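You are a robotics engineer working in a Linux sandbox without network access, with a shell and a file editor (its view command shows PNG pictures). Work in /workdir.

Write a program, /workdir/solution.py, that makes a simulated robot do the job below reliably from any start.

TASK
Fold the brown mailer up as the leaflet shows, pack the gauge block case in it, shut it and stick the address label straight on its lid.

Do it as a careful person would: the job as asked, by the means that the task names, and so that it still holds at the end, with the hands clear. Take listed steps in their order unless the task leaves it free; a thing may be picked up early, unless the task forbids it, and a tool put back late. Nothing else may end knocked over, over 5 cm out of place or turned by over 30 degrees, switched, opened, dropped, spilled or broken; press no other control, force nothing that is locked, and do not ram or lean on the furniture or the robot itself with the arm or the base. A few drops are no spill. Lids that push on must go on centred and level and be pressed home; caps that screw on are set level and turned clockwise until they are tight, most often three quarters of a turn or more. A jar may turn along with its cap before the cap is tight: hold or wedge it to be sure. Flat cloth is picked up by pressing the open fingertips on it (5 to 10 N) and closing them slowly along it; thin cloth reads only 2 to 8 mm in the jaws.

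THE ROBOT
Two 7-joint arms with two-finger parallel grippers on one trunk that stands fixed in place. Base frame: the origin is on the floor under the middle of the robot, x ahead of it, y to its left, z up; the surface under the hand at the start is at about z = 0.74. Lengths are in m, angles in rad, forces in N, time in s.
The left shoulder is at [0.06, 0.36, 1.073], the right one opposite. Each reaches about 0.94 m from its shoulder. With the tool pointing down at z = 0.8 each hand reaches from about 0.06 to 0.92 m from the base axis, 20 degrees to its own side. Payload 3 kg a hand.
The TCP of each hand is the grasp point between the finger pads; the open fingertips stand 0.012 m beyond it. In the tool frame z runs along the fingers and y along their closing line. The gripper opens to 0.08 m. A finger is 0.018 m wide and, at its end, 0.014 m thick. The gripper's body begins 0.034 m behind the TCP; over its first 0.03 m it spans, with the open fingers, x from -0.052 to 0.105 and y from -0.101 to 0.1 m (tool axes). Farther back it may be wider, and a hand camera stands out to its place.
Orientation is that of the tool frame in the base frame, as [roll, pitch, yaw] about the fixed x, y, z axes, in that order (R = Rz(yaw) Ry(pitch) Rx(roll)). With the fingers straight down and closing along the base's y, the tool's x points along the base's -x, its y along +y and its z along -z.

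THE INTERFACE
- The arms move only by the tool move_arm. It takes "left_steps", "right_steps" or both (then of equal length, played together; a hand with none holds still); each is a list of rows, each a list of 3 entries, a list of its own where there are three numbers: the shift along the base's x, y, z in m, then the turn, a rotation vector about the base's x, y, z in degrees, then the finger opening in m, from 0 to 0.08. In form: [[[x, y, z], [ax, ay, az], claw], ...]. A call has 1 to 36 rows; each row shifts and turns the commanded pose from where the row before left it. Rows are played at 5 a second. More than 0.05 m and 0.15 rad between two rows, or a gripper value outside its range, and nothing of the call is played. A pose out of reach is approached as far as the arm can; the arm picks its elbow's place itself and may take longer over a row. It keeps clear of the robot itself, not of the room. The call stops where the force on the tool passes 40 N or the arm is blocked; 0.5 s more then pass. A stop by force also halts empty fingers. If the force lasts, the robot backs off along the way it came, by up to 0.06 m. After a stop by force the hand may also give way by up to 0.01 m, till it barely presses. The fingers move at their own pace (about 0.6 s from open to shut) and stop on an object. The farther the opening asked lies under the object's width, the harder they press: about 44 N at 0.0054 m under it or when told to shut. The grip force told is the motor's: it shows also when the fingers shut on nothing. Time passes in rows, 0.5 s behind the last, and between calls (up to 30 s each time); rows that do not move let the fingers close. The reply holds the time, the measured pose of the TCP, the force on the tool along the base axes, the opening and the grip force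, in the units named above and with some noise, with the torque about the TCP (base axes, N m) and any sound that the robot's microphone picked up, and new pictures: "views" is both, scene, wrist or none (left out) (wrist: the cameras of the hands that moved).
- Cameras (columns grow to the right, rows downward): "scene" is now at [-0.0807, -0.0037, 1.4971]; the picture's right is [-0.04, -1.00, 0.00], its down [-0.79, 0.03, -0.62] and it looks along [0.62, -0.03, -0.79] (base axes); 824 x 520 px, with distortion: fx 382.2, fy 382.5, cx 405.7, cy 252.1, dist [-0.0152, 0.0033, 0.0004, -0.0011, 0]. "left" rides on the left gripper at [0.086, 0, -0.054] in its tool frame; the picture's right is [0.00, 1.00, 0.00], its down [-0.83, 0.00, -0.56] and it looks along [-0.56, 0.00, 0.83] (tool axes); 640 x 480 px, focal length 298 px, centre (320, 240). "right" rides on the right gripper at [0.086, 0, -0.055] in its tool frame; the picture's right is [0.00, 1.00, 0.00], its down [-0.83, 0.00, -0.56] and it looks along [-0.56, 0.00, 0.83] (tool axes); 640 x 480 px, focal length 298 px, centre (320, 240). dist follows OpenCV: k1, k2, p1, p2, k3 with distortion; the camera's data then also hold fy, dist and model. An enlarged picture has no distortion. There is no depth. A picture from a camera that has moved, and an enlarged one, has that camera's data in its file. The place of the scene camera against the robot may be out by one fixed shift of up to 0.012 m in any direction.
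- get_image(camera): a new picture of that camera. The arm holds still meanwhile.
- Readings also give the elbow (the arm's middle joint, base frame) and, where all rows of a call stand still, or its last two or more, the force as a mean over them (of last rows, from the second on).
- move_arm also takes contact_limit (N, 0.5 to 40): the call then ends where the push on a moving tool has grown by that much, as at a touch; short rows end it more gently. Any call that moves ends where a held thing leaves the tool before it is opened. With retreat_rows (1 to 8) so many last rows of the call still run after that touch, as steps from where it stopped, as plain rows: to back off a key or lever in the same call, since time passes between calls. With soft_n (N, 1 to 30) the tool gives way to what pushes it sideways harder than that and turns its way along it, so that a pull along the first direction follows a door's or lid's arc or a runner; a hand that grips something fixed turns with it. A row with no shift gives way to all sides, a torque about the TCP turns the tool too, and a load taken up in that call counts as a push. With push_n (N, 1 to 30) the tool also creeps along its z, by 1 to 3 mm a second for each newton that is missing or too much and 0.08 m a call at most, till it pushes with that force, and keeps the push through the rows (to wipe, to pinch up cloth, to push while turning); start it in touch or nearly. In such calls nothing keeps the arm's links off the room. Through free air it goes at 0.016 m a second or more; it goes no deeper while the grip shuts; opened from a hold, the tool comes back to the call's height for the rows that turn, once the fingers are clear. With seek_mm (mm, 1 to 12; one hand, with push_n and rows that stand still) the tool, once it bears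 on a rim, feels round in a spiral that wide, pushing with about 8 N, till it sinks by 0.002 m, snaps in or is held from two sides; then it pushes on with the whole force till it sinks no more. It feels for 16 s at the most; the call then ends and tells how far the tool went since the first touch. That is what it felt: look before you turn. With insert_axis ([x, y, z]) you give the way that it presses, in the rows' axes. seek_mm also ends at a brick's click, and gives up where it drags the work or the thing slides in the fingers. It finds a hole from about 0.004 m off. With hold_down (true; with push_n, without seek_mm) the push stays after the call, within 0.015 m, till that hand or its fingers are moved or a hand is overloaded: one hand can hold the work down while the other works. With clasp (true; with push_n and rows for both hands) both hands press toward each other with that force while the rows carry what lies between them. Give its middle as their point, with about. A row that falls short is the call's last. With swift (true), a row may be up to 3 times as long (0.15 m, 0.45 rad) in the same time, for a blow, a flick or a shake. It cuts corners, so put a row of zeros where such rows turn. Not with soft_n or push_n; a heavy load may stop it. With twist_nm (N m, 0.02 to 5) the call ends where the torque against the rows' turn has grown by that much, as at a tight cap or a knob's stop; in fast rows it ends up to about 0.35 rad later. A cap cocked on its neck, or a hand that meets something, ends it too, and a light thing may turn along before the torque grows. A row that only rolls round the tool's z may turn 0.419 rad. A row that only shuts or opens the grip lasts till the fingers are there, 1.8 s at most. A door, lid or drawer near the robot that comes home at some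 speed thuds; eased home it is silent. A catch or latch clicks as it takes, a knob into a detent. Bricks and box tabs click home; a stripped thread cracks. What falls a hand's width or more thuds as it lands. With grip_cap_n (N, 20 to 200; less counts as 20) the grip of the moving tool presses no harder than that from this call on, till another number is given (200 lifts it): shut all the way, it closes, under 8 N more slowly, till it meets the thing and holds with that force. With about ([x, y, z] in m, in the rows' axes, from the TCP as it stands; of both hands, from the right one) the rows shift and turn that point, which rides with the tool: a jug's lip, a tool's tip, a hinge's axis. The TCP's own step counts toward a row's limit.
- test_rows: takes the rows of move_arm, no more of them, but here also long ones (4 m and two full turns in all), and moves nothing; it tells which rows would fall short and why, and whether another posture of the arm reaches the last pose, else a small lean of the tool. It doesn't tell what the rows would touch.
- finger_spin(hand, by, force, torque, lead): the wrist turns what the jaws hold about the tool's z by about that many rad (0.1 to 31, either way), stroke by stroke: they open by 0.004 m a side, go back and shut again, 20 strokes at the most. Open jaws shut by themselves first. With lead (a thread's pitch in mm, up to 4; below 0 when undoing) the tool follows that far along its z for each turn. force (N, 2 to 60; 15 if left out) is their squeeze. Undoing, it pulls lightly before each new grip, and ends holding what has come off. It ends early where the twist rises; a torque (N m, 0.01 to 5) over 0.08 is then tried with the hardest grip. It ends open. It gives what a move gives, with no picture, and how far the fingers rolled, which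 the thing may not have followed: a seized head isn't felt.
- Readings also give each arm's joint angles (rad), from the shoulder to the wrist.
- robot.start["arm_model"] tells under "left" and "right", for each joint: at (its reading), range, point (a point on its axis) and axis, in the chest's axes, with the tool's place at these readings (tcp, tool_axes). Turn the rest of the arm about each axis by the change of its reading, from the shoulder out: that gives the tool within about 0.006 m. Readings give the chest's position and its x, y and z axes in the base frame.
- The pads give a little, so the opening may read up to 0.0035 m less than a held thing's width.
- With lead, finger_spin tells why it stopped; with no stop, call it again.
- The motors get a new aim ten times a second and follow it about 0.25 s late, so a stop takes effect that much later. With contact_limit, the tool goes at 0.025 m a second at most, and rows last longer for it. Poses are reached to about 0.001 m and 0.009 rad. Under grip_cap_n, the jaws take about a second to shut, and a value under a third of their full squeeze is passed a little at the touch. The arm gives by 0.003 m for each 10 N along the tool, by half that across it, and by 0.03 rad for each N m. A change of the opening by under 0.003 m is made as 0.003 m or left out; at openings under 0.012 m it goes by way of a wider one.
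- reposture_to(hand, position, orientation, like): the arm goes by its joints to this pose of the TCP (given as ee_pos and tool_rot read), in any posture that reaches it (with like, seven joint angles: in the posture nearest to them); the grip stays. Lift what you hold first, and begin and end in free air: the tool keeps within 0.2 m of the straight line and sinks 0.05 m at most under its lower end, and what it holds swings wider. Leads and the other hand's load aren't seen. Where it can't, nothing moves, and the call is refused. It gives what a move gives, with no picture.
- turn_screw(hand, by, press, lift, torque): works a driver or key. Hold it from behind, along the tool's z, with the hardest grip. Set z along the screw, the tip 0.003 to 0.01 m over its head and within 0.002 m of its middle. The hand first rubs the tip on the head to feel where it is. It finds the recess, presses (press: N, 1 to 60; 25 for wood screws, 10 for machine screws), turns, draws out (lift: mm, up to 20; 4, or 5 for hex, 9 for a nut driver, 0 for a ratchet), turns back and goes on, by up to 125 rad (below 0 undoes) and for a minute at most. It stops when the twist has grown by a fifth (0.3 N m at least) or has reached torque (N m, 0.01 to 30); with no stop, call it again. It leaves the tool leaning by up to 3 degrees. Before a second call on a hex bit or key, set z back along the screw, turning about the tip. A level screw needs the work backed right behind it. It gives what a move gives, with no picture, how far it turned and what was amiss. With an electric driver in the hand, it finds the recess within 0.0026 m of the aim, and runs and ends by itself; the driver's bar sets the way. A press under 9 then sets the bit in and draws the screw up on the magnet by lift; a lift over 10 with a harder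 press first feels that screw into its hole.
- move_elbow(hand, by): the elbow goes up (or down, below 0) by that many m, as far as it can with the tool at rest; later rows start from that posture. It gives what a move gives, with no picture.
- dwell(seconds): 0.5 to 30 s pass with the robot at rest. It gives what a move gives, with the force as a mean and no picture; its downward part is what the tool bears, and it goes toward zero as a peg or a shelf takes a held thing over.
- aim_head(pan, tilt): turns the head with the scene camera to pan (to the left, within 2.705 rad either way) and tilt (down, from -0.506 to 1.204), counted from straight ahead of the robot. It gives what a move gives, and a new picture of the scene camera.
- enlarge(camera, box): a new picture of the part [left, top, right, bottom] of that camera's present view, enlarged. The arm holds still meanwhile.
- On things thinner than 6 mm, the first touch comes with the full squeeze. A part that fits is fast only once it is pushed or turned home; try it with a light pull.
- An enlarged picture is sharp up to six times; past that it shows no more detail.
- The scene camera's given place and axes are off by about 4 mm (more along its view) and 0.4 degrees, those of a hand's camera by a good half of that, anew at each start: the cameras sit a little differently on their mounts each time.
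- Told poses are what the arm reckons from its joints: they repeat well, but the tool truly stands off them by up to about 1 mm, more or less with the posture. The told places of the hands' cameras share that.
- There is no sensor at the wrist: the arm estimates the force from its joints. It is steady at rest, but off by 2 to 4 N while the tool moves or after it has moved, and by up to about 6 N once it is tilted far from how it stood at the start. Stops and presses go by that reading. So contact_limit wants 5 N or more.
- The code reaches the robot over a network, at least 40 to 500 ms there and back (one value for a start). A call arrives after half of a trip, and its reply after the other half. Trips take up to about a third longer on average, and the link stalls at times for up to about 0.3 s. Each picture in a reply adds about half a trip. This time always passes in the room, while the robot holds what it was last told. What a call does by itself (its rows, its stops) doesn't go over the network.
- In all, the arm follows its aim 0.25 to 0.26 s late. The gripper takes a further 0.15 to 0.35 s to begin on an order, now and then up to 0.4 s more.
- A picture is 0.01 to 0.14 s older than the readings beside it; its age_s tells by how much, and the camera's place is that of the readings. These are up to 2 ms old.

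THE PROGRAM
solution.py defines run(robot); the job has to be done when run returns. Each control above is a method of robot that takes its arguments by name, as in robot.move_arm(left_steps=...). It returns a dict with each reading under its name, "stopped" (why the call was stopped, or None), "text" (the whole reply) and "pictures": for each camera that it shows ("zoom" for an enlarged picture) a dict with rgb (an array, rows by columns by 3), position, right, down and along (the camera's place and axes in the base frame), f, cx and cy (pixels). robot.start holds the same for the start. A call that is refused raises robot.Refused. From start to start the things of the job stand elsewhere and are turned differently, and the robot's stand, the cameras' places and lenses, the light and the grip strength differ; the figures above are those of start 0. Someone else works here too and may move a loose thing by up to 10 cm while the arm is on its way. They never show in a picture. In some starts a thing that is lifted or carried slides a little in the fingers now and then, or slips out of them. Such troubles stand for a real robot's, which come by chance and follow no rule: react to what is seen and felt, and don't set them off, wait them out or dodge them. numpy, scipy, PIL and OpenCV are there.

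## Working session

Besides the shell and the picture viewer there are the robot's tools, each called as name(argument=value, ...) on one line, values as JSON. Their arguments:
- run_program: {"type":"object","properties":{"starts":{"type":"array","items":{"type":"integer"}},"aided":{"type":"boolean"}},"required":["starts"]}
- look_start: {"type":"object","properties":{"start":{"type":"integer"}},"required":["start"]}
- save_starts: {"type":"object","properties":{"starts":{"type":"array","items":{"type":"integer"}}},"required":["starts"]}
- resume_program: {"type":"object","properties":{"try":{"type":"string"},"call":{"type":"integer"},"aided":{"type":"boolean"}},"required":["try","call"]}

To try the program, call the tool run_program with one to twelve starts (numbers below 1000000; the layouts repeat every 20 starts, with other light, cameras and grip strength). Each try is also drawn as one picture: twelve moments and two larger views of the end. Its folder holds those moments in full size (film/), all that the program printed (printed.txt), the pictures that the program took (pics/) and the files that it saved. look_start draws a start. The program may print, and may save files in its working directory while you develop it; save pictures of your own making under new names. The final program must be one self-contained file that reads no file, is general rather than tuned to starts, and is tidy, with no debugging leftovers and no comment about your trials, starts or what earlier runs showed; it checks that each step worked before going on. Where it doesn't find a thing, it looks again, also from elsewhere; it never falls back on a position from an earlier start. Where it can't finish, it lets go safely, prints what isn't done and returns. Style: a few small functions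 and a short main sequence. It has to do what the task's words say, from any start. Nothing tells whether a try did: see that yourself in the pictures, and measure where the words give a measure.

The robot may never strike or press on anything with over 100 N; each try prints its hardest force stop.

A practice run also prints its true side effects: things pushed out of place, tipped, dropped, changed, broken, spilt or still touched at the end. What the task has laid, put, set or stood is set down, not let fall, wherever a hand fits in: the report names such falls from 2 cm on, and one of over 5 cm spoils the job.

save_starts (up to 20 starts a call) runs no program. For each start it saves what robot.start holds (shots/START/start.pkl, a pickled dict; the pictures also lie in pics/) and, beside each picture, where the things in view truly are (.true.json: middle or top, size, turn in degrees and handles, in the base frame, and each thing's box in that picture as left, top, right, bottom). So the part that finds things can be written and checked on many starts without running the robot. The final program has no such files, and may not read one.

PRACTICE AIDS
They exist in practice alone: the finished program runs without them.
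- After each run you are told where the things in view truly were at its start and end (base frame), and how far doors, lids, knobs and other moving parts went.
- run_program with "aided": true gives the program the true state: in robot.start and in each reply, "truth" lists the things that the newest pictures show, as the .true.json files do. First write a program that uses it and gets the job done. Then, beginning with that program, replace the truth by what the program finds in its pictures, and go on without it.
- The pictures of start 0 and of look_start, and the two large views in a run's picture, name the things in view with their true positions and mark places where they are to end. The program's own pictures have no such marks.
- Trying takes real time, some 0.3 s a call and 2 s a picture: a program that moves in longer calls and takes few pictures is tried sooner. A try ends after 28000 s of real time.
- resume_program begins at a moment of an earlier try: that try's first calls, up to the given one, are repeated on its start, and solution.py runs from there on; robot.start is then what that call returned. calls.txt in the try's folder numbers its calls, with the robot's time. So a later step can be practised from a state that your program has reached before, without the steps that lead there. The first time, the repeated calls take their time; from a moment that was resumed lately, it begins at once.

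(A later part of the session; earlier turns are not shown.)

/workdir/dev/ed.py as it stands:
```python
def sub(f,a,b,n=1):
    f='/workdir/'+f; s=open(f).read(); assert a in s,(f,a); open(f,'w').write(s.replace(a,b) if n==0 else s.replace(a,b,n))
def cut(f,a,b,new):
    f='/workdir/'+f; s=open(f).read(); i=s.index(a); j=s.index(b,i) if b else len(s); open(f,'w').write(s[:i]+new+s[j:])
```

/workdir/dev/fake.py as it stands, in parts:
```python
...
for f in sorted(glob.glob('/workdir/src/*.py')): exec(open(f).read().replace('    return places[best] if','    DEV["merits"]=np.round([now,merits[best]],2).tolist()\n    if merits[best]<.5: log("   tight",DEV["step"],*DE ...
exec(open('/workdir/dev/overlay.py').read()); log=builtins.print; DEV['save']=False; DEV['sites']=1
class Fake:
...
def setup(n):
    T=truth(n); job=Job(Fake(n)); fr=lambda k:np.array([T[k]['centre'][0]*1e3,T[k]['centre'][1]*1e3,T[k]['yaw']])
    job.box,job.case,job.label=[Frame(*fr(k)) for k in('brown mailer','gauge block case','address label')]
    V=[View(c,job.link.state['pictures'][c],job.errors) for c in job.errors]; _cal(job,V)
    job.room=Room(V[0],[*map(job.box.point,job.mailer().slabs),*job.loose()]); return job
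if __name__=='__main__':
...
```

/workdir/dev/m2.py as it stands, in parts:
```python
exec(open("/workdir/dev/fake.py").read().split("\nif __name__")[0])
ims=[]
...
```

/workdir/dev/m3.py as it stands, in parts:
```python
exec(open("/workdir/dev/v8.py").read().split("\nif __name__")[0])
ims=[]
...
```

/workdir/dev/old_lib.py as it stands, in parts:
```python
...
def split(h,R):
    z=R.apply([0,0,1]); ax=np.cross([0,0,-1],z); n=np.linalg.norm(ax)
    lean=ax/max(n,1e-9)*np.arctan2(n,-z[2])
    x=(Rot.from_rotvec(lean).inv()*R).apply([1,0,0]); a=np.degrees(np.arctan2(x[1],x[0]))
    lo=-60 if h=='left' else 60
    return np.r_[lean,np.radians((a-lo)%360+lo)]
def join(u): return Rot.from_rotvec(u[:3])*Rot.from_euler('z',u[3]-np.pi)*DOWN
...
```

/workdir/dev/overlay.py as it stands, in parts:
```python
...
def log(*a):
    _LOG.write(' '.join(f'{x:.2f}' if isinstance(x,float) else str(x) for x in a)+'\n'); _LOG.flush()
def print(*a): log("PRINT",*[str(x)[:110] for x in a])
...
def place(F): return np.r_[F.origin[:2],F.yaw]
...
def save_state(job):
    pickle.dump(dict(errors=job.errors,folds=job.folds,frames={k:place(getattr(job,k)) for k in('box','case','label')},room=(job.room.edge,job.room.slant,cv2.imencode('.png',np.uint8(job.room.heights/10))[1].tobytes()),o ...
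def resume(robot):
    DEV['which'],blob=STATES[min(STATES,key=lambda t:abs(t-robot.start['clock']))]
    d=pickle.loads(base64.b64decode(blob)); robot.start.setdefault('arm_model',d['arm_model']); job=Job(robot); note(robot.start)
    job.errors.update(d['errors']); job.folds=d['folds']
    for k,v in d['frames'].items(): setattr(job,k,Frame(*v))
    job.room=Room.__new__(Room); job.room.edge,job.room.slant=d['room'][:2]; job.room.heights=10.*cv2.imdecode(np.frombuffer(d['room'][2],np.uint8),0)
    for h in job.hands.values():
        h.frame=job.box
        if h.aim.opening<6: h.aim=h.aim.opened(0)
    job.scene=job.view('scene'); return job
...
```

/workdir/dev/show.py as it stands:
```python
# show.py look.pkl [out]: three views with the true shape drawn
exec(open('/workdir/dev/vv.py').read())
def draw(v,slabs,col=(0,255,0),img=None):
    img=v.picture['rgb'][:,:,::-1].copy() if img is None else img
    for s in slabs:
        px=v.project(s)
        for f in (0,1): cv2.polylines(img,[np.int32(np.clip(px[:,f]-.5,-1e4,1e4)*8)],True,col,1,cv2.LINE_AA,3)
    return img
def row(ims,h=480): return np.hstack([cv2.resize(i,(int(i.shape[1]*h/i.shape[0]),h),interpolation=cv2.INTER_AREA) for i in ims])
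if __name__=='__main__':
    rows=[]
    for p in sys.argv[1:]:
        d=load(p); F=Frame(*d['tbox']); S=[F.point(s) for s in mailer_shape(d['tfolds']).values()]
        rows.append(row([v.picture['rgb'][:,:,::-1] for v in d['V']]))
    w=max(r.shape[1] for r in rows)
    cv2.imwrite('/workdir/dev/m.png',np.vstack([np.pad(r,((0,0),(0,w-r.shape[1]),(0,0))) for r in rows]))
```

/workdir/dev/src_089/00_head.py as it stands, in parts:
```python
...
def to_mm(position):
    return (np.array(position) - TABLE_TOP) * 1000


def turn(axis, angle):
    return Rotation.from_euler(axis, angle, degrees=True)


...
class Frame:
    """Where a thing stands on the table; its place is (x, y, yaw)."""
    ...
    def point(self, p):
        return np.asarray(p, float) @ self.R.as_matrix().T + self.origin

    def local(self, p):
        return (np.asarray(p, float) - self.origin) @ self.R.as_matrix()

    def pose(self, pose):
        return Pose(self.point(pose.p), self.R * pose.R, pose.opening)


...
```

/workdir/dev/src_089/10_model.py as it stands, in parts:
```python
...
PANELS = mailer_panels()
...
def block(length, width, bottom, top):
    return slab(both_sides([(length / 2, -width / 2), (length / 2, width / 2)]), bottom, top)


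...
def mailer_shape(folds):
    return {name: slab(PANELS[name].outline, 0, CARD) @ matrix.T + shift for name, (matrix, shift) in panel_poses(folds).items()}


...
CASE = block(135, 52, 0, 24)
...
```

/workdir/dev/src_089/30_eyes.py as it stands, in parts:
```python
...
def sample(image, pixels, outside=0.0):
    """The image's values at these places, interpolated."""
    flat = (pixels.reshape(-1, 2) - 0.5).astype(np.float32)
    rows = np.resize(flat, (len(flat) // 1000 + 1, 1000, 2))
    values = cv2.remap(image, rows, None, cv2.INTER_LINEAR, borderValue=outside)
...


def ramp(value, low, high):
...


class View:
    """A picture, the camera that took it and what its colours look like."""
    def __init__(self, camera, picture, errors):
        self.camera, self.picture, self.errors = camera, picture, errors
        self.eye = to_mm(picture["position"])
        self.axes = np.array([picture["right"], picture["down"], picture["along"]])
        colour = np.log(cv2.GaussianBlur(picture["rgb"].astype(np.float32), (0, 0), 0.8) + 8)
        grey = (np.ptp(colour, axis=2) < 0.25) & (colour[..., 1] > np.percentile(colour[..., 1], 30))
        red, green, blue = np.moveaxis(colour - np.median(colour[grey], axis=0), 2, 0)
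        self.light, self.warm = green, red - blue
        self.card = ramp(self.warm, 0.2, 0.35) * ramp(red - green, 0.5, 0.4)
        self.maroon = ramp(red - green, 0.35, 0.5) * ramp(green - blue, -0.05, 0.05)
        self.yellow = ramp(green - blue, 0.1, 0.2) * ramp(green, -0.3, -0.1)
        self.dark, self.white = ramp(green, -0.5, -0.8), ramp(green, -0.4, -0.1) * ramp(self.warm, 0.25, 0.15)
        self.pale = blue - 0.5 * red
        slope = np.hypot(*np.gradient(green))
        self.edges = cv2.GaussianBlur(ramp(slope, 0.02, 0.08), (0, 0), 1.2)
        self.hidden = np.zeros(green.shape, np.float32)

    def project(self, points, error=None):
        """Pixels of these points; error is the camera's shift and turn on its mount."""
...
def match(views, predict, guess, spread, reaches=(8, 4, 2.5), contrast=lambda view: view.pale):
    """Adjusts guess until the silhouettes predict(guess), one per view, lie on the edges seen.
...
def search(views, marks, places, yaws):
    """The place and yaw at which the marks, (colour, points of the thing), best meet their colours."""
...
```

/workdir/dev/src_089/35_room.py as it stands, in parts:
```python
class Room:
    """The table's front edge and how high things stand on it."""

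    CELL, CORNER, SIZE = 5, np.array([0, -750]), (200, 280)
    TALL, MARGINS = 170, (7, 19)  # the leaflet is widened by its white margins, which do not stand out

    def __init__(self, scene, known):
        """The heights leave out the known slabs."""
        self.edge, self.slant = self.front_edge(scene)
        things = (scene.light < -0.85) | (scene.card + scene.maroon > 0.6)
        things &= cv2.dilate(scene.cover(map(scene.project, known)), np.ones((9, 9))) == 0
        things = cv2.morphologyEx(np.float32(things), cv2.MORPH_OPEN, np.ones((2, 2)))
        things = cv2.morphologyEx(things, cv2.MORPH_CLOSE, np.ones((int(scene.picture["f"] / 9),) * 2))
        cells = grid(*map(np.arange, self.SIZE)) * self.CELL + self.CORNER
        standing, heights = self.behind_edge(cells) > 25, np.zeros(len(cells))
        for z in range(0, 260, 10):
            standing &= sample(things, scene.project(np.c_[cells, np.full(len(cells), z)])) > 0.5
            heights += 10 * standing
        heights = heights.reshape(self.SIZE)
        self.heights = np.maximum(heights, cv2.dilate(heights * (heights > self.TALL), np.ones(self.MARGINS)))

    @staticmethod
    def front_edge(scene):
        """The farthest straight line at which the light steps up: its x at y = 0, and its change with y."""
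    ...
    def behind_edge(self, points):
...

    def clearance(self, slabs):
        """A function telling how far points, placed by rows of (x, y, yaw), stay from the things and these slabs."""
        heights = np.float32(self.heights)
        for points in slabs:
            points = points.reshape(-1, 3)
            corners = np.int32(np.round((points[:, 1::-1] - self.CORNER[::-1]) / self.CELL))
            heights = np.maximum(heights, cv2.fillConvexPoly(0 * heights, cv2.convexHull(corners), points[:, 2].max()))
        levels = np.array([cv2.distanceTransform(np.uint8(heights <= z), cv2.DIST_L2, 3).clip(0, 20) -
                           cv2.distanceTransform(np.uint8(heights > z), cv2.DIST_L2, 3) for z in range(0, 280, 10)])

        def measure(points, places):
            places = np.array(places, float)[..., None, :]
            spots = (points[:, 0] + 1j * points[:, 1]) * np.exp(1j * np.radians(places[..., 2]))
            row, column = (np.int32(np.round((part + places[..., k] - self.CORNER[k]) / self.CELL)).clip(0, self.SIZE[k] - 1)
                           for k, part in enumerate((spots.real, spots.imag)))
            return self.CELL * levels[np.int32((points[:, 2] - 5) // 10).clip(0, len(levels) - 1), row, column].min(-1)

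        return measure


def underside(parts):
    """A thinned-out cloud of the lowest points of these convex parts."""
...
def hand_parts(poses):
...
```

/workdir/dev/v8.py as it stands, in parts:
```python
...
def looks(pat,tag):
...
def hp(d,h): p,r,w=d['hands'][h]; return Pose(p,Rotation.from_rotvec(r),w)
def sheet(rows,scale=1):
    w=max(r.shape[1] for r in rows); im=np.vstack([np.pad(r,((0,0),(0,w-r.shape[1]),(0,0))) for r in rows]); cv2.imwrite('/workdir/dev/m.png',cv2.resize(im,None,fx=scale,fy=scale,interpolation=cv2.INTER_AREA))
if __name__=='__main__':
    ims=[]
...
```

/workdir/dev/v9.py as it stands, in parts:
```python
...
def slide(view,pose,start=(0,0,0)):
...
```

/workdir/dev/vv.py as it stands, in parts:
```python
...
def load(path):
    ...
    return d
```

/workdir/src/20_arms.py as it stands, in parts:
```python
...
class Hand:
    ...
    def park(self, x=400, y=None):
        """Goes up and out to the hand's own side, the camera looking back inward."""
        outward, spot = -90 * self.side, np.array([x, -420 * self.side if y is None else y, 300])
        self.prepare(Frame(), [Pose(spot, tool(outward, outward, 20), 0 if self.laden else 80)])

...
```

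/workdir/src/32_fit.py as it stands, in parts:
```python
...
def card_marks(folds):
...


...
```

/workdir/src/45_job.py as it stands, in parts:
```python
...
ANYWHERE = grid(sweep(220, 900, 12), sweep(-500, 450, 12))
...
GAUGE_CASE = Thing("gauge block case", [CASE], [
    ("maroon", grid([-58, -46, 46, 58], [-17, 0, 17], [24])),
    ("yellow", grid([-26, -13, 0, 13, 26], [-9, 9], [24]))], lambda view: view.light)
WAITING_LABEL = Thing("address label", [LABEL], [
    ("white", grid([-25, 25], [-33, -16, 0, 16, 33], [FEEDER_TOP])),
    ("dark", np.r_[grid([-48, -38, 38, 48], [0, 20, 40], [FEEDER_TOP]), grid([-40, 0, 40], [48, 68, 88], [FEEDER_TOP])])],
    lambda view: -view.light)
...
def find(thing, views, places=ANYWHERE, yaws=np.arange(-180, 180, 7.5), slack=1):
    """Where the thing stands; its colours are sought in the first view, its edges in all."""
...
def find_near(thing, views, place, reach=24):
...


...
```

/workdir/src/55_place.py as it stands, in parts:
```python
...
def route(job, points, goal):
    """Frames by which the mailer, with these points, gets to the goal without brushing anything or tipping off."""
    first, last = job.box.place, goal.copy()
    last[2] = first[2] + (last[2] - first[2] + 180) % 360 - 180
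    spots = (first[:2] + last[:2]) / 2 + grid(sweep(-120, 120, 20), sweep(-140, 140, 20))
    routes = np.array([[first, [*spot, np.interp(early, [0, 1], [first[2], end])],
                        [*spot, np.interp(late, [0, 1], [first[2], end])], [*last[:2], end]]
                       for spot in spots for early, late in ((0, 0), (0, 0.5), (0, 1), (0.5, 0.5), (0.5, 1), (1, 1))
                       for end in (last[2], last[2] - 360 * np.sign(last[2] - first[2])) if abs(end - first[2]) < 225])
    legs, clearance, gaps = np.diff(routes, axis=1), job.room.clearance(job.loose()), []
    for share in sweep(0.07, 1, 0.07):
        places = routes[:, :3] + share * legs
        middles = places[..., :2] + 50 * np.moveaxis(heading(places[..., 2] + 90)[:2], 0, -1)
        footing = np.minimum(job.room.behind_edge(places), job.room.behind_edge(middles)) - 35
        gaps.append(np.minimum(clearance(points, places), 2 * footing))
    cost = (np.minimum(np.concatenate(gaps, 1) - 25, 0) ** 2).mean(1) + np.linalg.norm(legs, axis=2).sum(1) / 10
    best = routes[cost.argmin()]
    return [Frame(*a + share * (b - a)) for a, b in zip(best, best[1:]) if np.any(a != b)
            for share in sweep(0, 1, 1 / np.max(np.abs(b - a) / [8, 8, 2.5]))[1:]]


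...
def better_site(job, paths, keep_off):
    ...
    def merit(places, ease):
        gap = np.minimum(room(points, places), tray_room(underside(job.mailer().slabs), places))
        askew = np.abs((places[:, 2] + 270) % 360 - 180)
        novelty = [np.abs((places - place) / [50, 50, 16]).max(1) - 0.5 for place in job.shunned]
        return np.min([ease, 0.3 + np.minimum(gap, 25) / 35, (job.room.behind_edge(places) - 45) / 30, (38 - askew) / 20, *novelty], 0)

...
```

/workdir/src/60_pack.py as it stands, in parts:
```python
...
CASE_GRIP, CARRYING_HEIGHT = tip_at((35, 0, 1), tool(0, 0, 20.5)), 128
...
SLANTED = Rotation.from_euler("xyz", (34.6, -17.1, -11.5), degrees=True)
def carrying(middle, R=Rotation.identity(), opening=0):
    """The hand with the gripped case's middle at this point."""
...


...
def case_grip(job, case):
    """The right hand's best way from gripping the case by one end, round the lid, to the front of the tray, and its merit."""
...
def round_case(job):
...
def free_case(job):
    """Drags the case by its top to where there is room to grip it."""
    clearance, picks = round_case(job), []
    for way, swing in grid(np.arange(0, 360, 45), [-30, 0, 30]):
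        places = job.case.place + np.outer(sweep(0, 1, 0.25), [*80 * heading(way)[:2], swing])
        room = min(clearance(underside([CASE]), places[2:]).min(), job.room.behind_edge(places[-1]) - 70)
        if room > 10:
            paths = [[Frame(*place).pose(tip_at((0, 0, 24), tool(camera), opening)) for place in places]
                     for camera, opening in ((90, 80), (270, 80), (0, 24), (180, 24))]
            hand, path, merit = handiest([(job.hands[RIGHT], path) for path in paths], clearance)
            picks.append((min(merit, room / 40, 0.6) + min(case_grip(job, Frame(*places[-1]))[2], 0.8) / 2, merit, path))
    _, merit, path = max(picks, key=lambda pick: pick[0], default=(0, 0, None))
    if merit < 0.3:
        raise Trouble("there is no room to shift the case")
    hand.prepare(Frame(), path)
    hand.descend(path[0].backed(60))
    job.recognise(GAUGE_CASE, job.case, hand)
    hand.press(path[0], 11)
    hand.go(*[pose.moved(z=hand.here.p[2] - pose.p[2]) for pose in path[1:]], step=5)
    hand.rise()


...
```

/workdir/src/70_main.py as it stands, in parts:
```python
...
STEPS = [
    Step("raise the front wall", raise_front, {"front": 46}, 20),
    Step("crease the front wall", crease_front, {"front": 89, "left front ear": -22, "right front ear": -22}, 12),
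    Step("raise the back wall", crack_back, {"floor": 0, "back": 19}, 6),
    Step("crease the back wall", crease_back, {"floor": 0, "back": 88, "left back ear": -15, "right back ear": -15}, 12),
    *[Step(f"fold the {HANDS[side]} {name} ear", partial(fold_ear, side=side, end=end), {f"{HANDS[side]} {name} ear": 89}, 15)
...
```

View /workdir/dev/m.png

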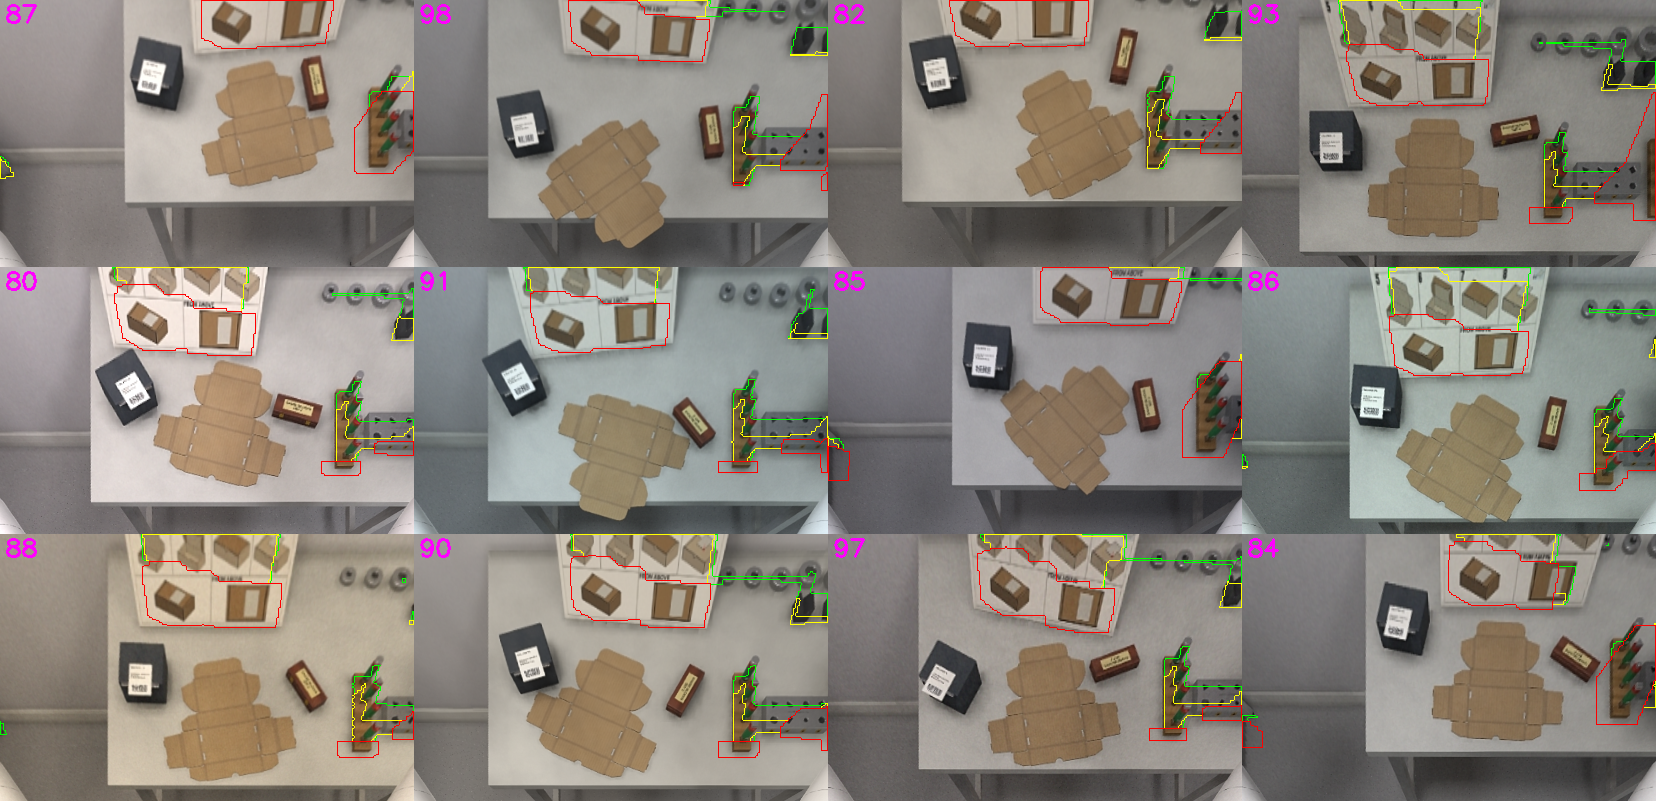

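```bash
cd /workdir; python3 - <<'E'
import sys; sys.path.insert(0,'dev')
from ed import *
cut('src/35_room.py','class Room:','        self.edge, self.slant = self.front_edge(scene)','''class Room:
    """The table's front edge, how far it is sure to reach to the left, and how high things stand on it."""

    CELL, CORNER, SIZE = 5, np.array([0, -750]), (200, 280)

    def __init__(self, scene, known):
        """The heights leave out the known slabs."""
        self.left = max(points[..., 1].max() for points in known)
''')
sub('src/35_room.py','''        self.heights = np.maximum(heights, cv2.dilate(heights * (heights > self.TALL), np.ones(self.MARGINS)))
''','''        leaflet = cv2.morphologyEx(heights * (heights > 170), cv2.MORPH_OPEN, np.ones((1, 15)))
        with_white_margins = cv2.dilate(leaflet, np.ones((7, 19)))
        self.heights = np.maximum(heights, with_white_margins)
''')
sub('src/35_room.py','''        standing, heights = self.behind_edge(cells) > 25, np.zeros(len(cells))''','''        standing, heights = self.behind_edge(cells) > 25, np.zeros(len(cells))''')
sub('src/35_room.py','''    def clearance(self, slabs):''','''    def footing(self, points):
        """How far in from the table's edges these points lie."""
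        return np.minimum(self.behind_edge(points), self.left - points[..., 1])

    def clearance(self, slabs):''')
cut('src/35_room.py','        def measure(points, places):','        return measure','''        def measure(points, places):
            places = np.array(places, float)
            if len(places) > 100:
                return np.concatenate([measure(points, part) for part in np.array_split(places, len(places) // 50)])
            spots = (points[:, 0] + 1j * points[:, 1]) * np.exp(1j * np.radians(places[..., 2:]))
            row, column = (np.int32((part + (places[..., k, None] - self.CORNER[k])) / self.CELL + 0.5).clip(0, self.SIZE[k] - 1)
                           for k, part in enumerate((spots.real, spots.imag)))
            return self.CELL * levels[np.int32((points[:, 2] - 5) // 10).clip(0, len(levels) - 1), row, column].min(-1)

''')
sub('src/55_place.py','np.minimum(job.room.behind_edge(places), job.room.behind_edge(middles))','np.minimum(job.room.footing(places), job.room.footing(middles))')
sub('src/55_place.py','''        return np.min([ease, 0.3 + np.minimum(gap, 25) / 35, (job.room.behind_edge(places) - 45) / 30, (38 - askew) / 20, *novelty], 0)''',
'''        footing = np.minimum(job.room.behind_edge(places) - 45, job.room.left - places[:, 1] - 130)
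        return np.min([ease, 0.3 + np.minimum(gap, 25) / 35, footing / 30, (38 - askew) / 20, *novelty], 0)''')
sub('src/60_pack.py','job.room.behind_edge(places[-1])','job.room.footing(places[-1])')
sub('src/20_arms.py','-420 * self.side if y is None','-480 * self.side if y is None')
sub('dev/overlay.py',"room=(job.room.edge,job.room.slant,cv2.imencode('.png',np.uint8(job.room.heights/10))[1].tobytes())","room=(job.room.edge,job.room.slant,cv2.imencode('.png',np.uint8(job.room.heights/10))[1].tobytes(),job.room.left)")
sub('dev/overlay.py',"job.room=Room.__new__(Room); ","job.room=Room.__new__(Room); job.room.left=(*d['room'],job.label.origin[1]+65)[3]; ")
# the stand-in takes its room from a real survey of the same layout, where there is one
sub('dev/fake.py',"    job.room=Room(V[0],","""    for f in sorted(glob.glob('/workdir/runs/0[89]*/look01.pkl'))[::-1]:
        if int(f.split('start')[1].split('/')[0])%20==n%20 and os.path.exists(f.replace('look01','look05')):
            d=pickle.load(open(f,'rb'))
            if d['tag']!='calibrate': continue
            c,p,_=d['views'][0]; job.errors.update(pickle.load(open(f.replace('look01','look05'),'rb'))['errors']); V=[View(c,{**p,'rgb':cv2.imdecode(p['rgb'],1)},job.errors)]; break
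    else: builtins.print('no survey for',n)
    job.room=Room(V[0],""")
E
cat > dev/f10.py <<'E'
exec(open("/workdir/dev/fake.py").read().split("\nif __name__")[0])
n=int(sys.argv[1]); job=setup(n)
for s in STEPS[:12]: job.folds.update(s.folds)
job.box=Frame(*map(float,sys.argv[2:5])); cl=round_case(job); t=time.time()
builtins.print('left',job.room.left,'case',job.case.place)
for x in range(int(job.room.edge)+330,int(job.room.edge)+60,-50):
    builtins.print(x,' | '.join(' '.join('%4.1f'%max(-.9,case_grip(job,Frame(x,y,a))[2]) if cl(underside([CASE]),[x,y,a])>8 else '   .' for a in (0,45,90,135)) for y in range(-50,-260,-50)))
builtins.print(time.time()-t)
E
python3 dev/f10.py 13 381 77 -69
```

```text
left 376.0 case [ 594. -193.  -79.]
576 -0.1 -0.1  0.0 -0.5 | -0.2 -0.1  0.2 -0.4 | -0.1 -0.1  0.1  0.4 |  0.5 -0.3  0.0  0.2 |  0.5    .    . -0.1
526 -0.0  0.4  0.5  0.6 | -0.2  0.4  0.2  0.2 |  0.1  0.4 -0.4  0.4 |  0.5  0.4  0.0 -0.1 | -0.1    .    .    .
476  0.8  0.1    .    . |  0.6  0.0  0.2  0.6 |  0.5  0.4 -0.4  0.2 |  0.0  0.4 -0.1 -0.1 | -0.4    .    .    .
426    .    .    .    . |  0.7  0.2  0.4  0.6 |  0.4  0.4 -0.6  0.4 | -0.1  0.4 -0.5 -0.3 | -0.4    .    .    .
376    .    .    .    . |  0.4  0.2    .  0.6 |  0.2  0.4 -0.5  0.4 | -0.1  0.4 -0.5 -0.5 | -0.5    .    .    .
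326    .    .    .  0.4 |  0.1  0.0  0.2  0.6 |  0.6  0.7 -0.1  0.2 | -0.1  0.2 -0.2 -0.7 | -0.6  0.0    .    .
30.853271961212158
```

```bash
cd /workdir; sed -n '/^75[5-9] /,/^80[0-5] /p' runs/090_start80/calls.txt | awk '{printf "%s:%s ",$1,$4}'; echo; ls runs/090_start80/pics | grep png | tail -50 | tr '\n' ' '
```

```text
755:reposture_to 756:enlarge 757:get_image 758:get_image 759:enlarge 760:move_arm 761:reposture_to 762:move_arm 763:reposture_to 764:get_image 765:enlarge 766:move_arm 767:reposture_to 768:move_arm 769:reposture_to 770:move_arm 771:reposture_to 772:get_image 773:move_arm 774:reposture_to 775:move_arm 776:reposture_to 777:move_arm 778:reposture_to 779:get_image 780:move_arm 781:reposture_to 782:move_arm 783:reposture_to 784:move_arm 785:reposture_to 786:get_image 787:move_arm 788:reposture_to 789:move_arm 790:reposture_to 791:move_arm 792:reposture_to 793:get_image 794:move_arm 795:reposture_to 796:move_arm 797:reposture_to 798:move_arm 799:reposture_to 800:move_arm 
711_zoom.png 718_left.png 733_zoom.png 734_left.png 735_right.png 740_scene.png 741_zoom.png 748_left.png 755_right.png 759_right.png 771_scene.png 772_zoom.png 779_left.png 786_right.png 793_left.png 800_right.png 813_zoom.png 814_left.png 815_right.png 816_zoom.png 821_scene.png 822_zoom.png 829_left.png 836_right.png 843_left.png 850_right.png 863_zoom.png 864_left.png 865_right.png 866_zoom.png 871_scene.png 872_zoom.png 879_left.png 886_right.png 893_left.png 900_right.png 913_zoom.png 914_left.png 915_right.png 916_zoom.png 921_scene.png 922_zoom.png 929_left.png 936_right.png 943_left.png 950_right.png 963_zoom.png 964_left.png 965_right.png 966_zoom.png 
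```

```bash
cd /workdir; python3 - <<'E'
import cv2,numpy as np
P='runs/090_start80/pics/'
r=lambda f:cv2.resize(cv2.imread(P+f+'.png'),(480,330),interpolation=cv2.INTER_AREA)
cv2.imwrite('dev/m.png',np.vstack([np.hstack([r('771_scene'),r('779_left'),r('786_right')]),np.hstack([r('772_zoom'),r('793_left'),r('800_right')])]))
E
```

```text
(no output)
```

View /workdir/dev/m.png

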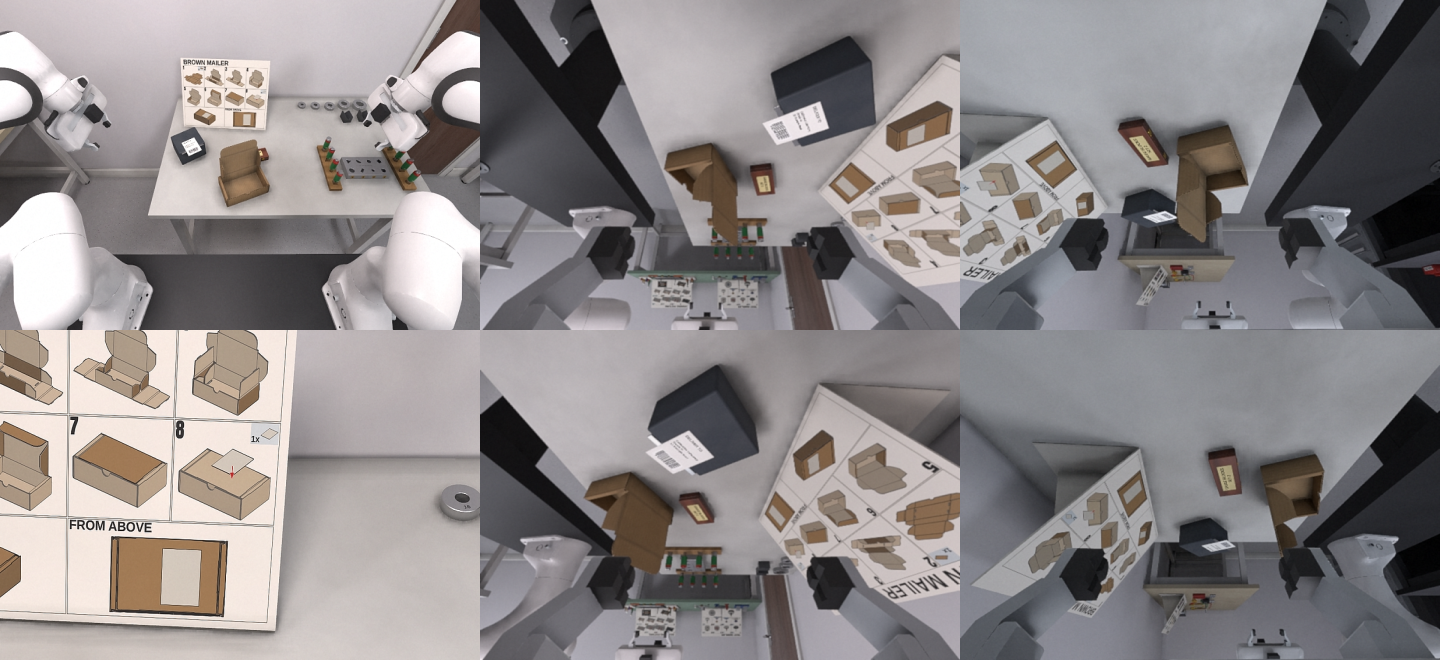

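```bash
cd /workdir; cat > dev/v11.py <<'E'
exec(open("/workdir/dev/v8.py").read().split("\nif __name__")[0])
import json
def pic(run,name,errors):
    j=json.load(open(f'/workdir/runs/{run}/pics/{name}.json')); j['rgb']=cv2.imread(f'/workdir/runs/{run}/pics/{name}.png')[:,:,::-1].copy()
    return View(name.split('_')[1].replace('zoom','scene'),j,errors)
if __name__=='__main__':
    E=load('/workdir/runs/090_start80/look05.pkl')['errors']; F=Frame(559,-72,-76)
    for n in ('779_left','786_right','793_left','800_right'):
        v=pic('090_start80',n,E); r=[]
        for c,p in GAUGE_CASE.marks:
            px=v.project(F.point(p)); r+=[c,sample(getattr(v,c),px).mean().round(2),'light',sample(v.light,px).mean().round(2),'warm',sample(v.warm,px).mean().round(2)]
        print(n,*r,search([v],GAUGE_CASE.marks,ANYWHERE,np.arange(-180,180,7.5)))
E
head -c 600 runs/090_start80/pics/786_right.json; echo; python3 dev/v11.py
```

```text
{"position": [0.4507, -0.4282, 1.0628], "right": [-1.0, -0.0018, -0.0016], "down": [-0.0023, 0.5875, 0.8093], "along": [-0.0005, 0.8093, -0.5875], "f": 298.2, "cx": 320.0, "cy": 240.0, "age_s": 0.115}
779_left maroon 0.32 light -0.81 warm 0.57 yellow 1.0 light 0.06 warm 0.34 (array([566. , -84.4, -75. ]), np.float32(0.55463946))
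786_right maroon 0.37 light -0.83 warm 0.54 yellow 0.99 light 0.04 warm 0.35 (array([554. , -60.6, -75. ]), np.float32(0.5541322))
793_left maroon 0.1 light -0.76 warm 0.48 yellow 1.0 light 0.06 warm 0.33 (array([554. , -60.6, -82.5]), np.float32(0.51711035))
800_right maroon 0.02 light -0.64 warm 0.4 yellow 1.0 light 0.1 warm 0.33 (array([554. , -60.6, -75. ]), np.float32(0.5001751))
```

```bash
cd /workdir; cat > dev/v12.py <<'E'
exec(open("/workdir/dev/v8.py").read().split("\nif __name__")[0])
def chans(v):
    colour=np.log(cv2.GaussianBlur(v.picture["rgb"].astype(np.float32),(0,0),0.8)+8)
    grey=(np.ptp(colour,axis=2)<0.25)&(colour[...,1]>np.percentile(colour[...,1],30))
    r,g,b=np.moveaxis(colour-np.median(colour[grey],axis=0),2,0); return r-g,g-b,g
R={}
for run in sorted(glob.glob('/workdir/runs/09*')+glob.glob('/workdir/runs/088*')):
    for f in sorted(glob.glob(run+'/look*.pkl'))[1:40:3]:
        d=load(f); T=d['truth'].get('gauge block case')
        if 'pack' in d['tag'] or 'confirm' in d['tag'] or T['centre'][2]>.753 or 'slide' in d['tag']: continue
        F=Frame(T['centre'][0]*1e3,T['centre'][1]*1e3,T['yaw'])
        for v in d['V']:
            C=chans(v); px=v.project(F.point(GAUGE_CASE.marks[1][1]))
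            if sample(v.yellow,px).mean()>.9 and sample(v.light,v.project(F.point(GAUGE_CASE.marks[0][1]))).max()<-.3:
                px=v.project(F.point(GAUGE_CASE.marks[0][1])); R.setdefault((v.camera,'case'),[]).append([np.median(sample(c,px)) for c in C])
            px=v.project(Frame(*d['tbox']).point(card_marks(d['tfolds'])[0][1])); ok=sample(v.card,px)>.5
            R.setdefault((v.camera,'card'),[]).extend(np.array([sample(c,px)[ok] for c in C]).T)
for k,x in sorted(R.items()): print(k,len(x),[np.percentile(c,[1,10,50,90,99]).round(2).tolist() for c in np.array(x).T])
E
timeout 500 python3 dev/v12.py
```

```text
('left', 'card') 10329 [[0.13, 0.15, 0.17, 0.23, 0.27], [0.18, 0.23, 0.25, 0.31, 0.38], [-1.3, -0.97, -0.38, -0.13, -0.03]]
('left', 'case') 32 [[0.28, 0.36, 0.43, 0.46, 0.47], [0.18, 0.2, 0.22, 0.24, 0.27], [-0.96, -0.91, -0.86, -0.76, -0.58]]
('right', 'card') 10059 [[0.12, 0.14, 0.16, 0.23, 0.29], [0.17, 0.23, 0.25, 0.34, 0.42], [-1.48, -1.03, -0.37, -0.15, -0.03]]
('right', 'case') 6 [[0.36, 0.38, 0.43, 0.45, 0.45], [0.13, 0.13, 0.17, 0.19, 0.21], [-0.89, -0.88, -0.81, -0.76, -0.74]]
('scene', 'card') 10741 [[0.14, 0.15, 0.17, 0.2, 0.24], [0.2, 0.22, 0.24, 0.28, 0.32], [-1.14, -0.84, -0.44, -0.24, -0.16]]
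('scene', 'case') 60 [[0.42, 0.45, 0.46, 0.47, 0.48], [0.16, 0.17, 0.18, 0.2, 0.21], [-1.06, -1.05, -0.97, -0.93, -0.86]]
```

```bash
cd /workdir; python3 - <<'E'
import sys; sys.path.insert(0,'dev')
from ed import *
sub('src/30_eyes.py','ramp(red - green, 0.35, 0.5)','ramp(red - green, 0.22, 0.32)')
E
cat > dev/v13.py <<'E'
exec(open("/workdir/dev/v11.py").read().split("\nif __name__")[0])
E=load('/workdir/runs/090_start80/look05.pkl')['errors']
for n in ('779_left','786_right','793_left','800_right'):
    v=pic('090_start80',n,E)
    for thing in (GAUGE_CASE,WAITING_LABEL):
        try: print(n,thing.name,find(thing,[v]).place.round(1))
        except Trouble as e: print(n,e,search([v],thing.marks,ANYWHERE,np.arange(-180,180,7.5)))
import time
for run in sorted(glob.glob('/workdir/runs/090*')):
    d=load(run+'/look01.pkl'); T=d['truth']['gauge block case']; d['V'][0].errors.update(load(run+'/look05.pkl')['errors']); t=np.r_[T['centre'][0]*1e3,T['centre'][1]*1e3,T['yaw']]; out=[]
    for v in (d['V'][0],d['V'][5],d['V'][6]):
        try: e=find(GAUGE_CASE,[v]).place-t; e[2]=(e[2]+90)%180-90; out.append(e.round().tolist())
        except Trouble: out.append(None)
    print(run[-2:],out)
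E
timeout 550 python3 dev/v13.py
```

```text
779_left gauge block case [561.1 -77.9 -76. ]
779_left address label [560.4 198.7 -58.1]
786_right gauge block case [559.  -68.3 -75.8]
786_right address label [562.6 211.3 -59.1]
793_left gauge block case [560.3 -76.5 -76.1]
793_left the address label is not to be seen (array([ 446.7, -357.5,   -7.5]), np.float32(0.92469716))
800_right gauge block case [557.5 -68.2 104.6]
800_right address label [710.  146.2  85.2]
80 [[-1.0, -1.0, 0.0], [0.0, -0.0, 1.0], None]
82 [[2.0, -0.0, -0.0], [4.0, -1.0, -1.0], [2.0, 1.0, 0.0]]
84 [[2.0, -1.0, -1.0], None, None]
85 [[-1.0, -0.0, -1.0], None, None]
86 [[0.0, -2.0, -0.0], None, None]
87 [[2.0, -1.0, -0.0], [3.0, -1.0, -0.0], [2.0, -1.0, -0.0]]
88 [[-0.0, -3.0, 0.0], [-6.0, -6.0, 1.0], None]
90 [[1.0, -1.0, 0.0], [2.0, -2.0, 0.0], None]
91 [[1.0, 0.0, -1.0], None, None]
93 [[0.0, -2.0, 1.0], [2.0, -2.0, 0.0], None]
97 [[-0.0, 0.0, -1.0], [-0.0, -0.0, -0.0], None]
98 [[1.0, 0.0, 0.0], [1.0, -2.0, 0.0], None]
```

```bash
cd /workdir; cat > dev/v14.py <<'E'
exec(open("/workdir/dev/v8.py").read().split("\nif __name__")[0])
tc=lambda d:(lambda T:np.r_[T['centre'][0]*1e3,T['centre'][1]*1e3,T['yaw']])(d['truth']['gauge block case'])
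for run in sorted(glob.glob('/workdir/runs/090*')+glob.glob('/workdir/runs/088*')):
    out=[]
    for f,d in looks(run,'recognise gauge block case'):
        v=d['V']; p,sh=match(v,partial(placed,v,[CASE]),d['frame'],[3,3,2],(10,6,3),GAUGE_CASE.contrast); t=Frame(*tc(d)); last=(t.local([*d['frame'][:2],0])[:2].round(1).tolist(),t.local([*p[:2],0])[:2].round(1).tolist())
        out=['scene/hand',last]
    L=list(looks(run,'pack case'))
    if L and abs(L[-1][1]['truth']['gauge block case']['centre'][2]-.755)<.001:
        d=L[-1][1]; B=Frame(*d['box'])
        try: c=find_near(GAUGE_CASE,d['V'][:1],B.place); e=B.local(c.origin)[:2].round(1)
        except Trouble: e=None
        out+=['in tray',Frame(*d['tbox']).local([*tc(d)[:2],0])[:2].round(1),e]
    print(run[-11:],*out,flush=True)
E
timeout 580 python3 dev/v14.py
```

```text
088_start61 scene/hand ([1.6, 1.7], [-2.8, 1.0]) in tray [ 6.5 12.7] [ 7.1 15.6]
088_start62 scene/hand ([-2.5, -0.4], [-0.3, -1.1]) in tray [5.9 7.9] [ 5.5 10.2]
088_start67
088_start69 scene/hand ([0.8, 1.4], [-1.8, 0.1]) in tray [2.2 9.7] [ 2.4 14.6]
088_start71 scene/hand ([1.1, -2.5], [-1.5, -0.4]) in tray [ 5.8 10.9] [ 6.5 13.7]
088_start72 scene/hand ([0.5, 0.3], [-1.3, -0.0]) in tray [4.1 8.2] [ 3.5 14.9]
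088_start73 scene/hand ([1.7, 2.4], [-2.8, 0.4]) in tray [ 6.8 13.5] [ 5.7 16.9]
088_start74 scene/hand ([0.1, -2.2], [3.2, 0.4]) in tray [4.7 9.3] [ 4.1 13.3]
088_start75 scene/hand ([1.7, -1.7], [2.1, -0.7]) in tray [ 6.5 11.4] [ 9.  13.7]
088_start76 scene/hand ([1.5, -1.6], [-1.4, 1.1]) in tray [ 0.7 11.2] [ 4.7 14.6]
088_start78
088_start79 scene/hand ([0.2, 1.4], [-2.0, -0.8]) in tray [3.4 7.5] [ 3.8 12.3]
090_start80 scene/hand ([-3.3, 2.5], [-0.6, -0.6])
090_start82
090_start84 scene/hand ([1.7, 0.1], [1.6, -0.1]) in tray [ 3.1 12.7] [ 4.1 14.8]
090_start85 scene/hand ([-0.8, -1.1], [-1.3, 0.5]) in tray [ 6.2 12.9] [ 6.3 16.7]
090_start86 scene/hand ([-1.3, 1.6], [2.1, 0.1]) in tray [ 2.6 10.9] [ 3.3 14. ]
090_start87 scene/hand ([-0.1, -2.8], [-1.9, 0.3]) in tray [3.9 8.1] [ 4.7 11.7]
090_start88 scene/hand ([1.4, 3.3], [2.3, -2.1]) in tray [ 7.2 13.3] [ 9.6 15.8]
090_start90 scene/hand ([-0.9, -0.2], [2.2, -0.4]) in tray [ 3.6 10.4] [ 2.6 13.7]
090_start91 scene/hand ([2.5, -0.0], [2.1, -0.4]) in tray [ 8.4 13. ] [ 8.7 16.1]
090_start93 scene/hand ([1.4, -1.8], [-0.4, 0.2])
090_start97 scene/hand ([0.7, 0.4], [4.4, 0.2]) in tray [ 4.3 11.4] [ 3.7 14.5]
090_start98 scene/hand ([0.7, -0.8], [-0.4, -0.7]) in tray [5.1 8.4] [ 4.4 13.6]
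```

```bash
cd /workdir; cat > dev/g2.py <<'E'
import glob
for f in sorted(glob.glob('/workdir/src/*.py')): exec(open(f).read())
from scipy.optimize import nnls
def dist(A,B):
    A=A.reshape(-1,3); B=B.reshape(-1,3); D=(A[:,None]-B).reshape(-1,3); w,_=nnls(np.r_[D.T,1e3*np.ones((1,len(D)))],np.r_[0,0,0,1e3]); return np.linalg.norm(w@D)
folds=dict.fromkeys(PANELS,0.)
for s in STEPS[:12]: folds.update(s.folds)
folds.update({'back':90,'front':89.5,'left wing':94,'right wing':94}); S=mailer_shape(folds)
def gaps(parts,names,lim=9): return ' '.join(f'{n}/{k}={d:.1f}' for n,p in zip(names,parts) for k,s in S.items() if 'ear' not in k and (d:=dist(p,s))<lim)
HN=['fA','fB','body','cam','box','wrist']
if __name__=='__main__':
  for x in (2,-2):
    for spot in ((x,-62,125),(x,-10,105),(x,-3,82),(x,3,60),(x,4,45),(x,4,40)):
        print(spot,gaps(hand_parts([carrying(spot,SLANTED,58)])+[SLANTED.apply((CASE-[0,0,12]).reshape(-1,3))+spot],HN+['case']))
E
python3 dev/g2.py
```

```text
(2, -62, 125) 
(2, -10, 105) case/left wing=7.3 case/right wing=7.4
(2, -3, 82) body/tuck=9.0 case/left wing=7.9 case/right wing=3.3
(2, 3, 60) fB/front=5.5 body/lid=6.7 body/tuck=3.0 case/back=7.3 case/left wing=8.8 case/right wing=3.7
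(2, 4, 45) fB/front=0.0 body/lid=2.0 body/tuck=2.0 case/floor=0.0 case/back=6.3 case/right wing=8.0
(2, 4, 40) fB/front=0.0 body/lid=2.0 body/tuck=2.0 case/floor=0.0 case/back=6.3
(-2, -62, 125) 
(-2, -10, 105) case/left wing=3.3
(-2, -3, 82) body/tuck=9.0 case/left wing=3.9 case/right wing=7.3
(-2, 3, 60) fB/front=5.5 body/lid=6.7 body/tuck=3.0 case/back=7.3 case/left wing=4.8 case/right wing=7.7
(-2, 4, 45) fB/front=0.0 body/lid=2.0 body/tuck=2.0 case/floor=0.0 case/back=6.3
(-2, 4, 40) fB/front=0.0 body/lid=2.0 body/tuck=2.0 case/floor=0.0 case/back=6.3
```

```bash
cd /workdir; cat > dev/v15.py <<'E'
exec(open("/workdir/dev/v8.py").read().split("\nif __name__")[0])
ENDS=block(52,24,-67.5,67.5)[...,[2,0,1]]+[0,0,12]
ims=[]
for run in sorted(glob.glob('/workdir/runs/090*')+glob.glob('/workdir/runs/088*')):
    for f,d in looks(run,'slide'):
        view=d['V'][0]; pose=hp(d,'right'); T=d['truth']['gauge block case']
        true=(pose.R*CASE_GRIP.R.inv()).inv().apply(to_mm(T['centre'])-pose.p)+CASE_GRIP.p
        def predict(slide,slabs):
            return [[view.project(pose.p+(pose.R*CASE_GRIP.R.inv()).apply(turn("y",slide[2]).apply(s.reshape(-1,3)-[35,0,12])+[35+slide[0],slide[3],slide[1]]-CASE_GRIP.p).reshape(-1,2,3)) for s in slabs]]
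        s,sh=match([view],partial(predict,slabs=[CASE,ENDS]),[0,0,0,0],[6,3,5,1],(30,14,6),GAUGE_CASE.contrast)
        print(run[-2:],true.round(1),s.round(1),round(sh,2))
        if len(ims)<40:
            im=view.picture['rgb'][:,:,::-1].copy()
            for q in predict(s,[CASE,ENDS])[0]:
                for k in(0,1): cv2.polylines(im,[np.int32(q[:,k])],True,(0,255,0),1)
            ims.append(im[200:,120:520])
sheet([np.hstack(ims[0:4]),np.hstack(ims[20:24])],.9)
E
timeout 580 python3 dev/v15.py | paste - - 
```

```text
61 [-1.3  0.2 -3. ] [-3.5  1.5 -3.7  0.7] 0.67	61 [-3.1  1.3 -3.7] [-3.9  0.6 -3.8  1.1] 0.77
62 [1.9 0.5 0.1] [ 0.7  1.3  0.2 -0.7] 0.88	62 [ 2.  -0.3  0.9] [ 0.3  1.8  0.1 -0. ] 0.74
69 [-1.  -0.6 -1.3] [-2.   1.6 -0.7  0.7] 0.65	69 [-0.6 -0.3 -0.8] [-1.9  1.6 -0.8  0.2] 0.66
71 [-0.8  0.5 -0.5] [-1.2  1.9 -0.2  0.4] 0.61	71 [-1.7  0.7  0.1] [-3.5  1.2 -0.3  0.9] 0.72
72 [ 3.4 -0.3 -3.1] [ 2.1  1.7 -4.8 -0. ] 0.84	72 [ 4.6 -0.3 -9.4] [  3.5   3.2 -10.5   0.1] 0.92
72 [-0.4 -0.1 -0.3] [-0.9  2.  -1.1  0.2] 0.73	72 [-1.  -0.4 -0.7] [-1.7  2.1 -1.4  0.1] 0.68
73 [-1.5  0.3 -0.3] [-3.2 -0.8 -8.7  0.1] 0.79	73 [-1.2  0.  -1.1] [-2.7  2.5 -1.6  0.5] 0.81
74 [-0.9 -1.1 -2.3] [-3.8  1.1 -3.4 -1. ] 0.71	74 [ 0.3  0.1 -2.6] [-3.8  0.9 -3.6  0.2] 0.68
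75 [ 1.8 -0.   0.5] [-0.3  2.4 -1.   0.2] 0.89	75 [ 2.4 -0.   0.1] [ 1.4  2.9 -1.4  0.1] 0.81
76 [-1.4 -0.4 -0.9] [-2.6  2.9  2.9  0.2] 0.58	76 [-1.1  0.1 -1.2] [-2.9  0.9 -0.8  1.3] 0.8
79 [-0.8 -0.3 -0.1] [-1.1  1.3 -0.2 -0.9] 0.8	79 [-0.5 -0.5 -0.6] [-1.1  1.9 -0.4 -0.2] 0.77
80 [ 3.  -0.1 -7.3] [ 1.   1.2 -9.  -0.3] 0.7	84 [-1.4 -0.5  0.2] [-5.1  1.3  2.4  0.7] 0.7
84 [-0.3 -0.8  0.3] [-2.1  1.8 -1.1  0.4] 0.74	85 [ 0.2 -0.1  0.3] [-1.2  0.8  0.3 -0.4] 0.68
85 [-0.6  0.5 -1. ] [-2.1 -0.4  0.1  0.4] 0.75	86 [-2.2  0.6 -0.7] [-3.1  2.   1.8  0.7] 0.76
86 [-1.6  0.3 -0.6] [-3.   0.8 -0.1  0.9] 0.77	87 [-1.   0.5 -0.1] [-1.7  2.8 -0.8  0.4] 0.69
87 [-1.2  0.1  0.6] [-1.8  2.2 -1.2  0.4] 0.69	88 [-0.5 -1.9 -1. ] [-8.7 -2.1  0.   1.1] 0.58
88 [-1.4  1.8 -2.1] [-8.4 -2.6 -0.4  1.2] 0.71	90 [-1.1 -0.3  0.8] [-3.   2.2  0.3  0.4] 0.69
90 [-0.7  0.9  1.1] [-2.7  2.1  0.2  1.2] 0.75	91 [-1.1  0.1 -2.8] [-3.4  3.5  0.3 -0.2] 0.71
91 [-0.6 -0.3 -3.6] [-3.5 -0.1 -5.7  0.6] 0.82	97 [-0.3  0.1 -0.5] [-2.6  4.4  1.1 -1. ] 0.68
97 [-0.5  2.1 -0.9] [-3.5  2.4 -1.6 -0.1] 0.73	98 [-0.8  0.  -4. ] [-2.2 -1.2 -6.1 -0.2] 0.72
98 [ 1.4 -0.4 -8.9] [-0.6  4.   0.4  0.6] 0.5	98 [ 0.5 -0.2 -2. ] [-0.6 -1.3 -2.   0.4] 0.78
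98 [ 1.8 -0.7 -2.5] [ 0.7 -0.5 -1.4  0.6] 0.58	
```

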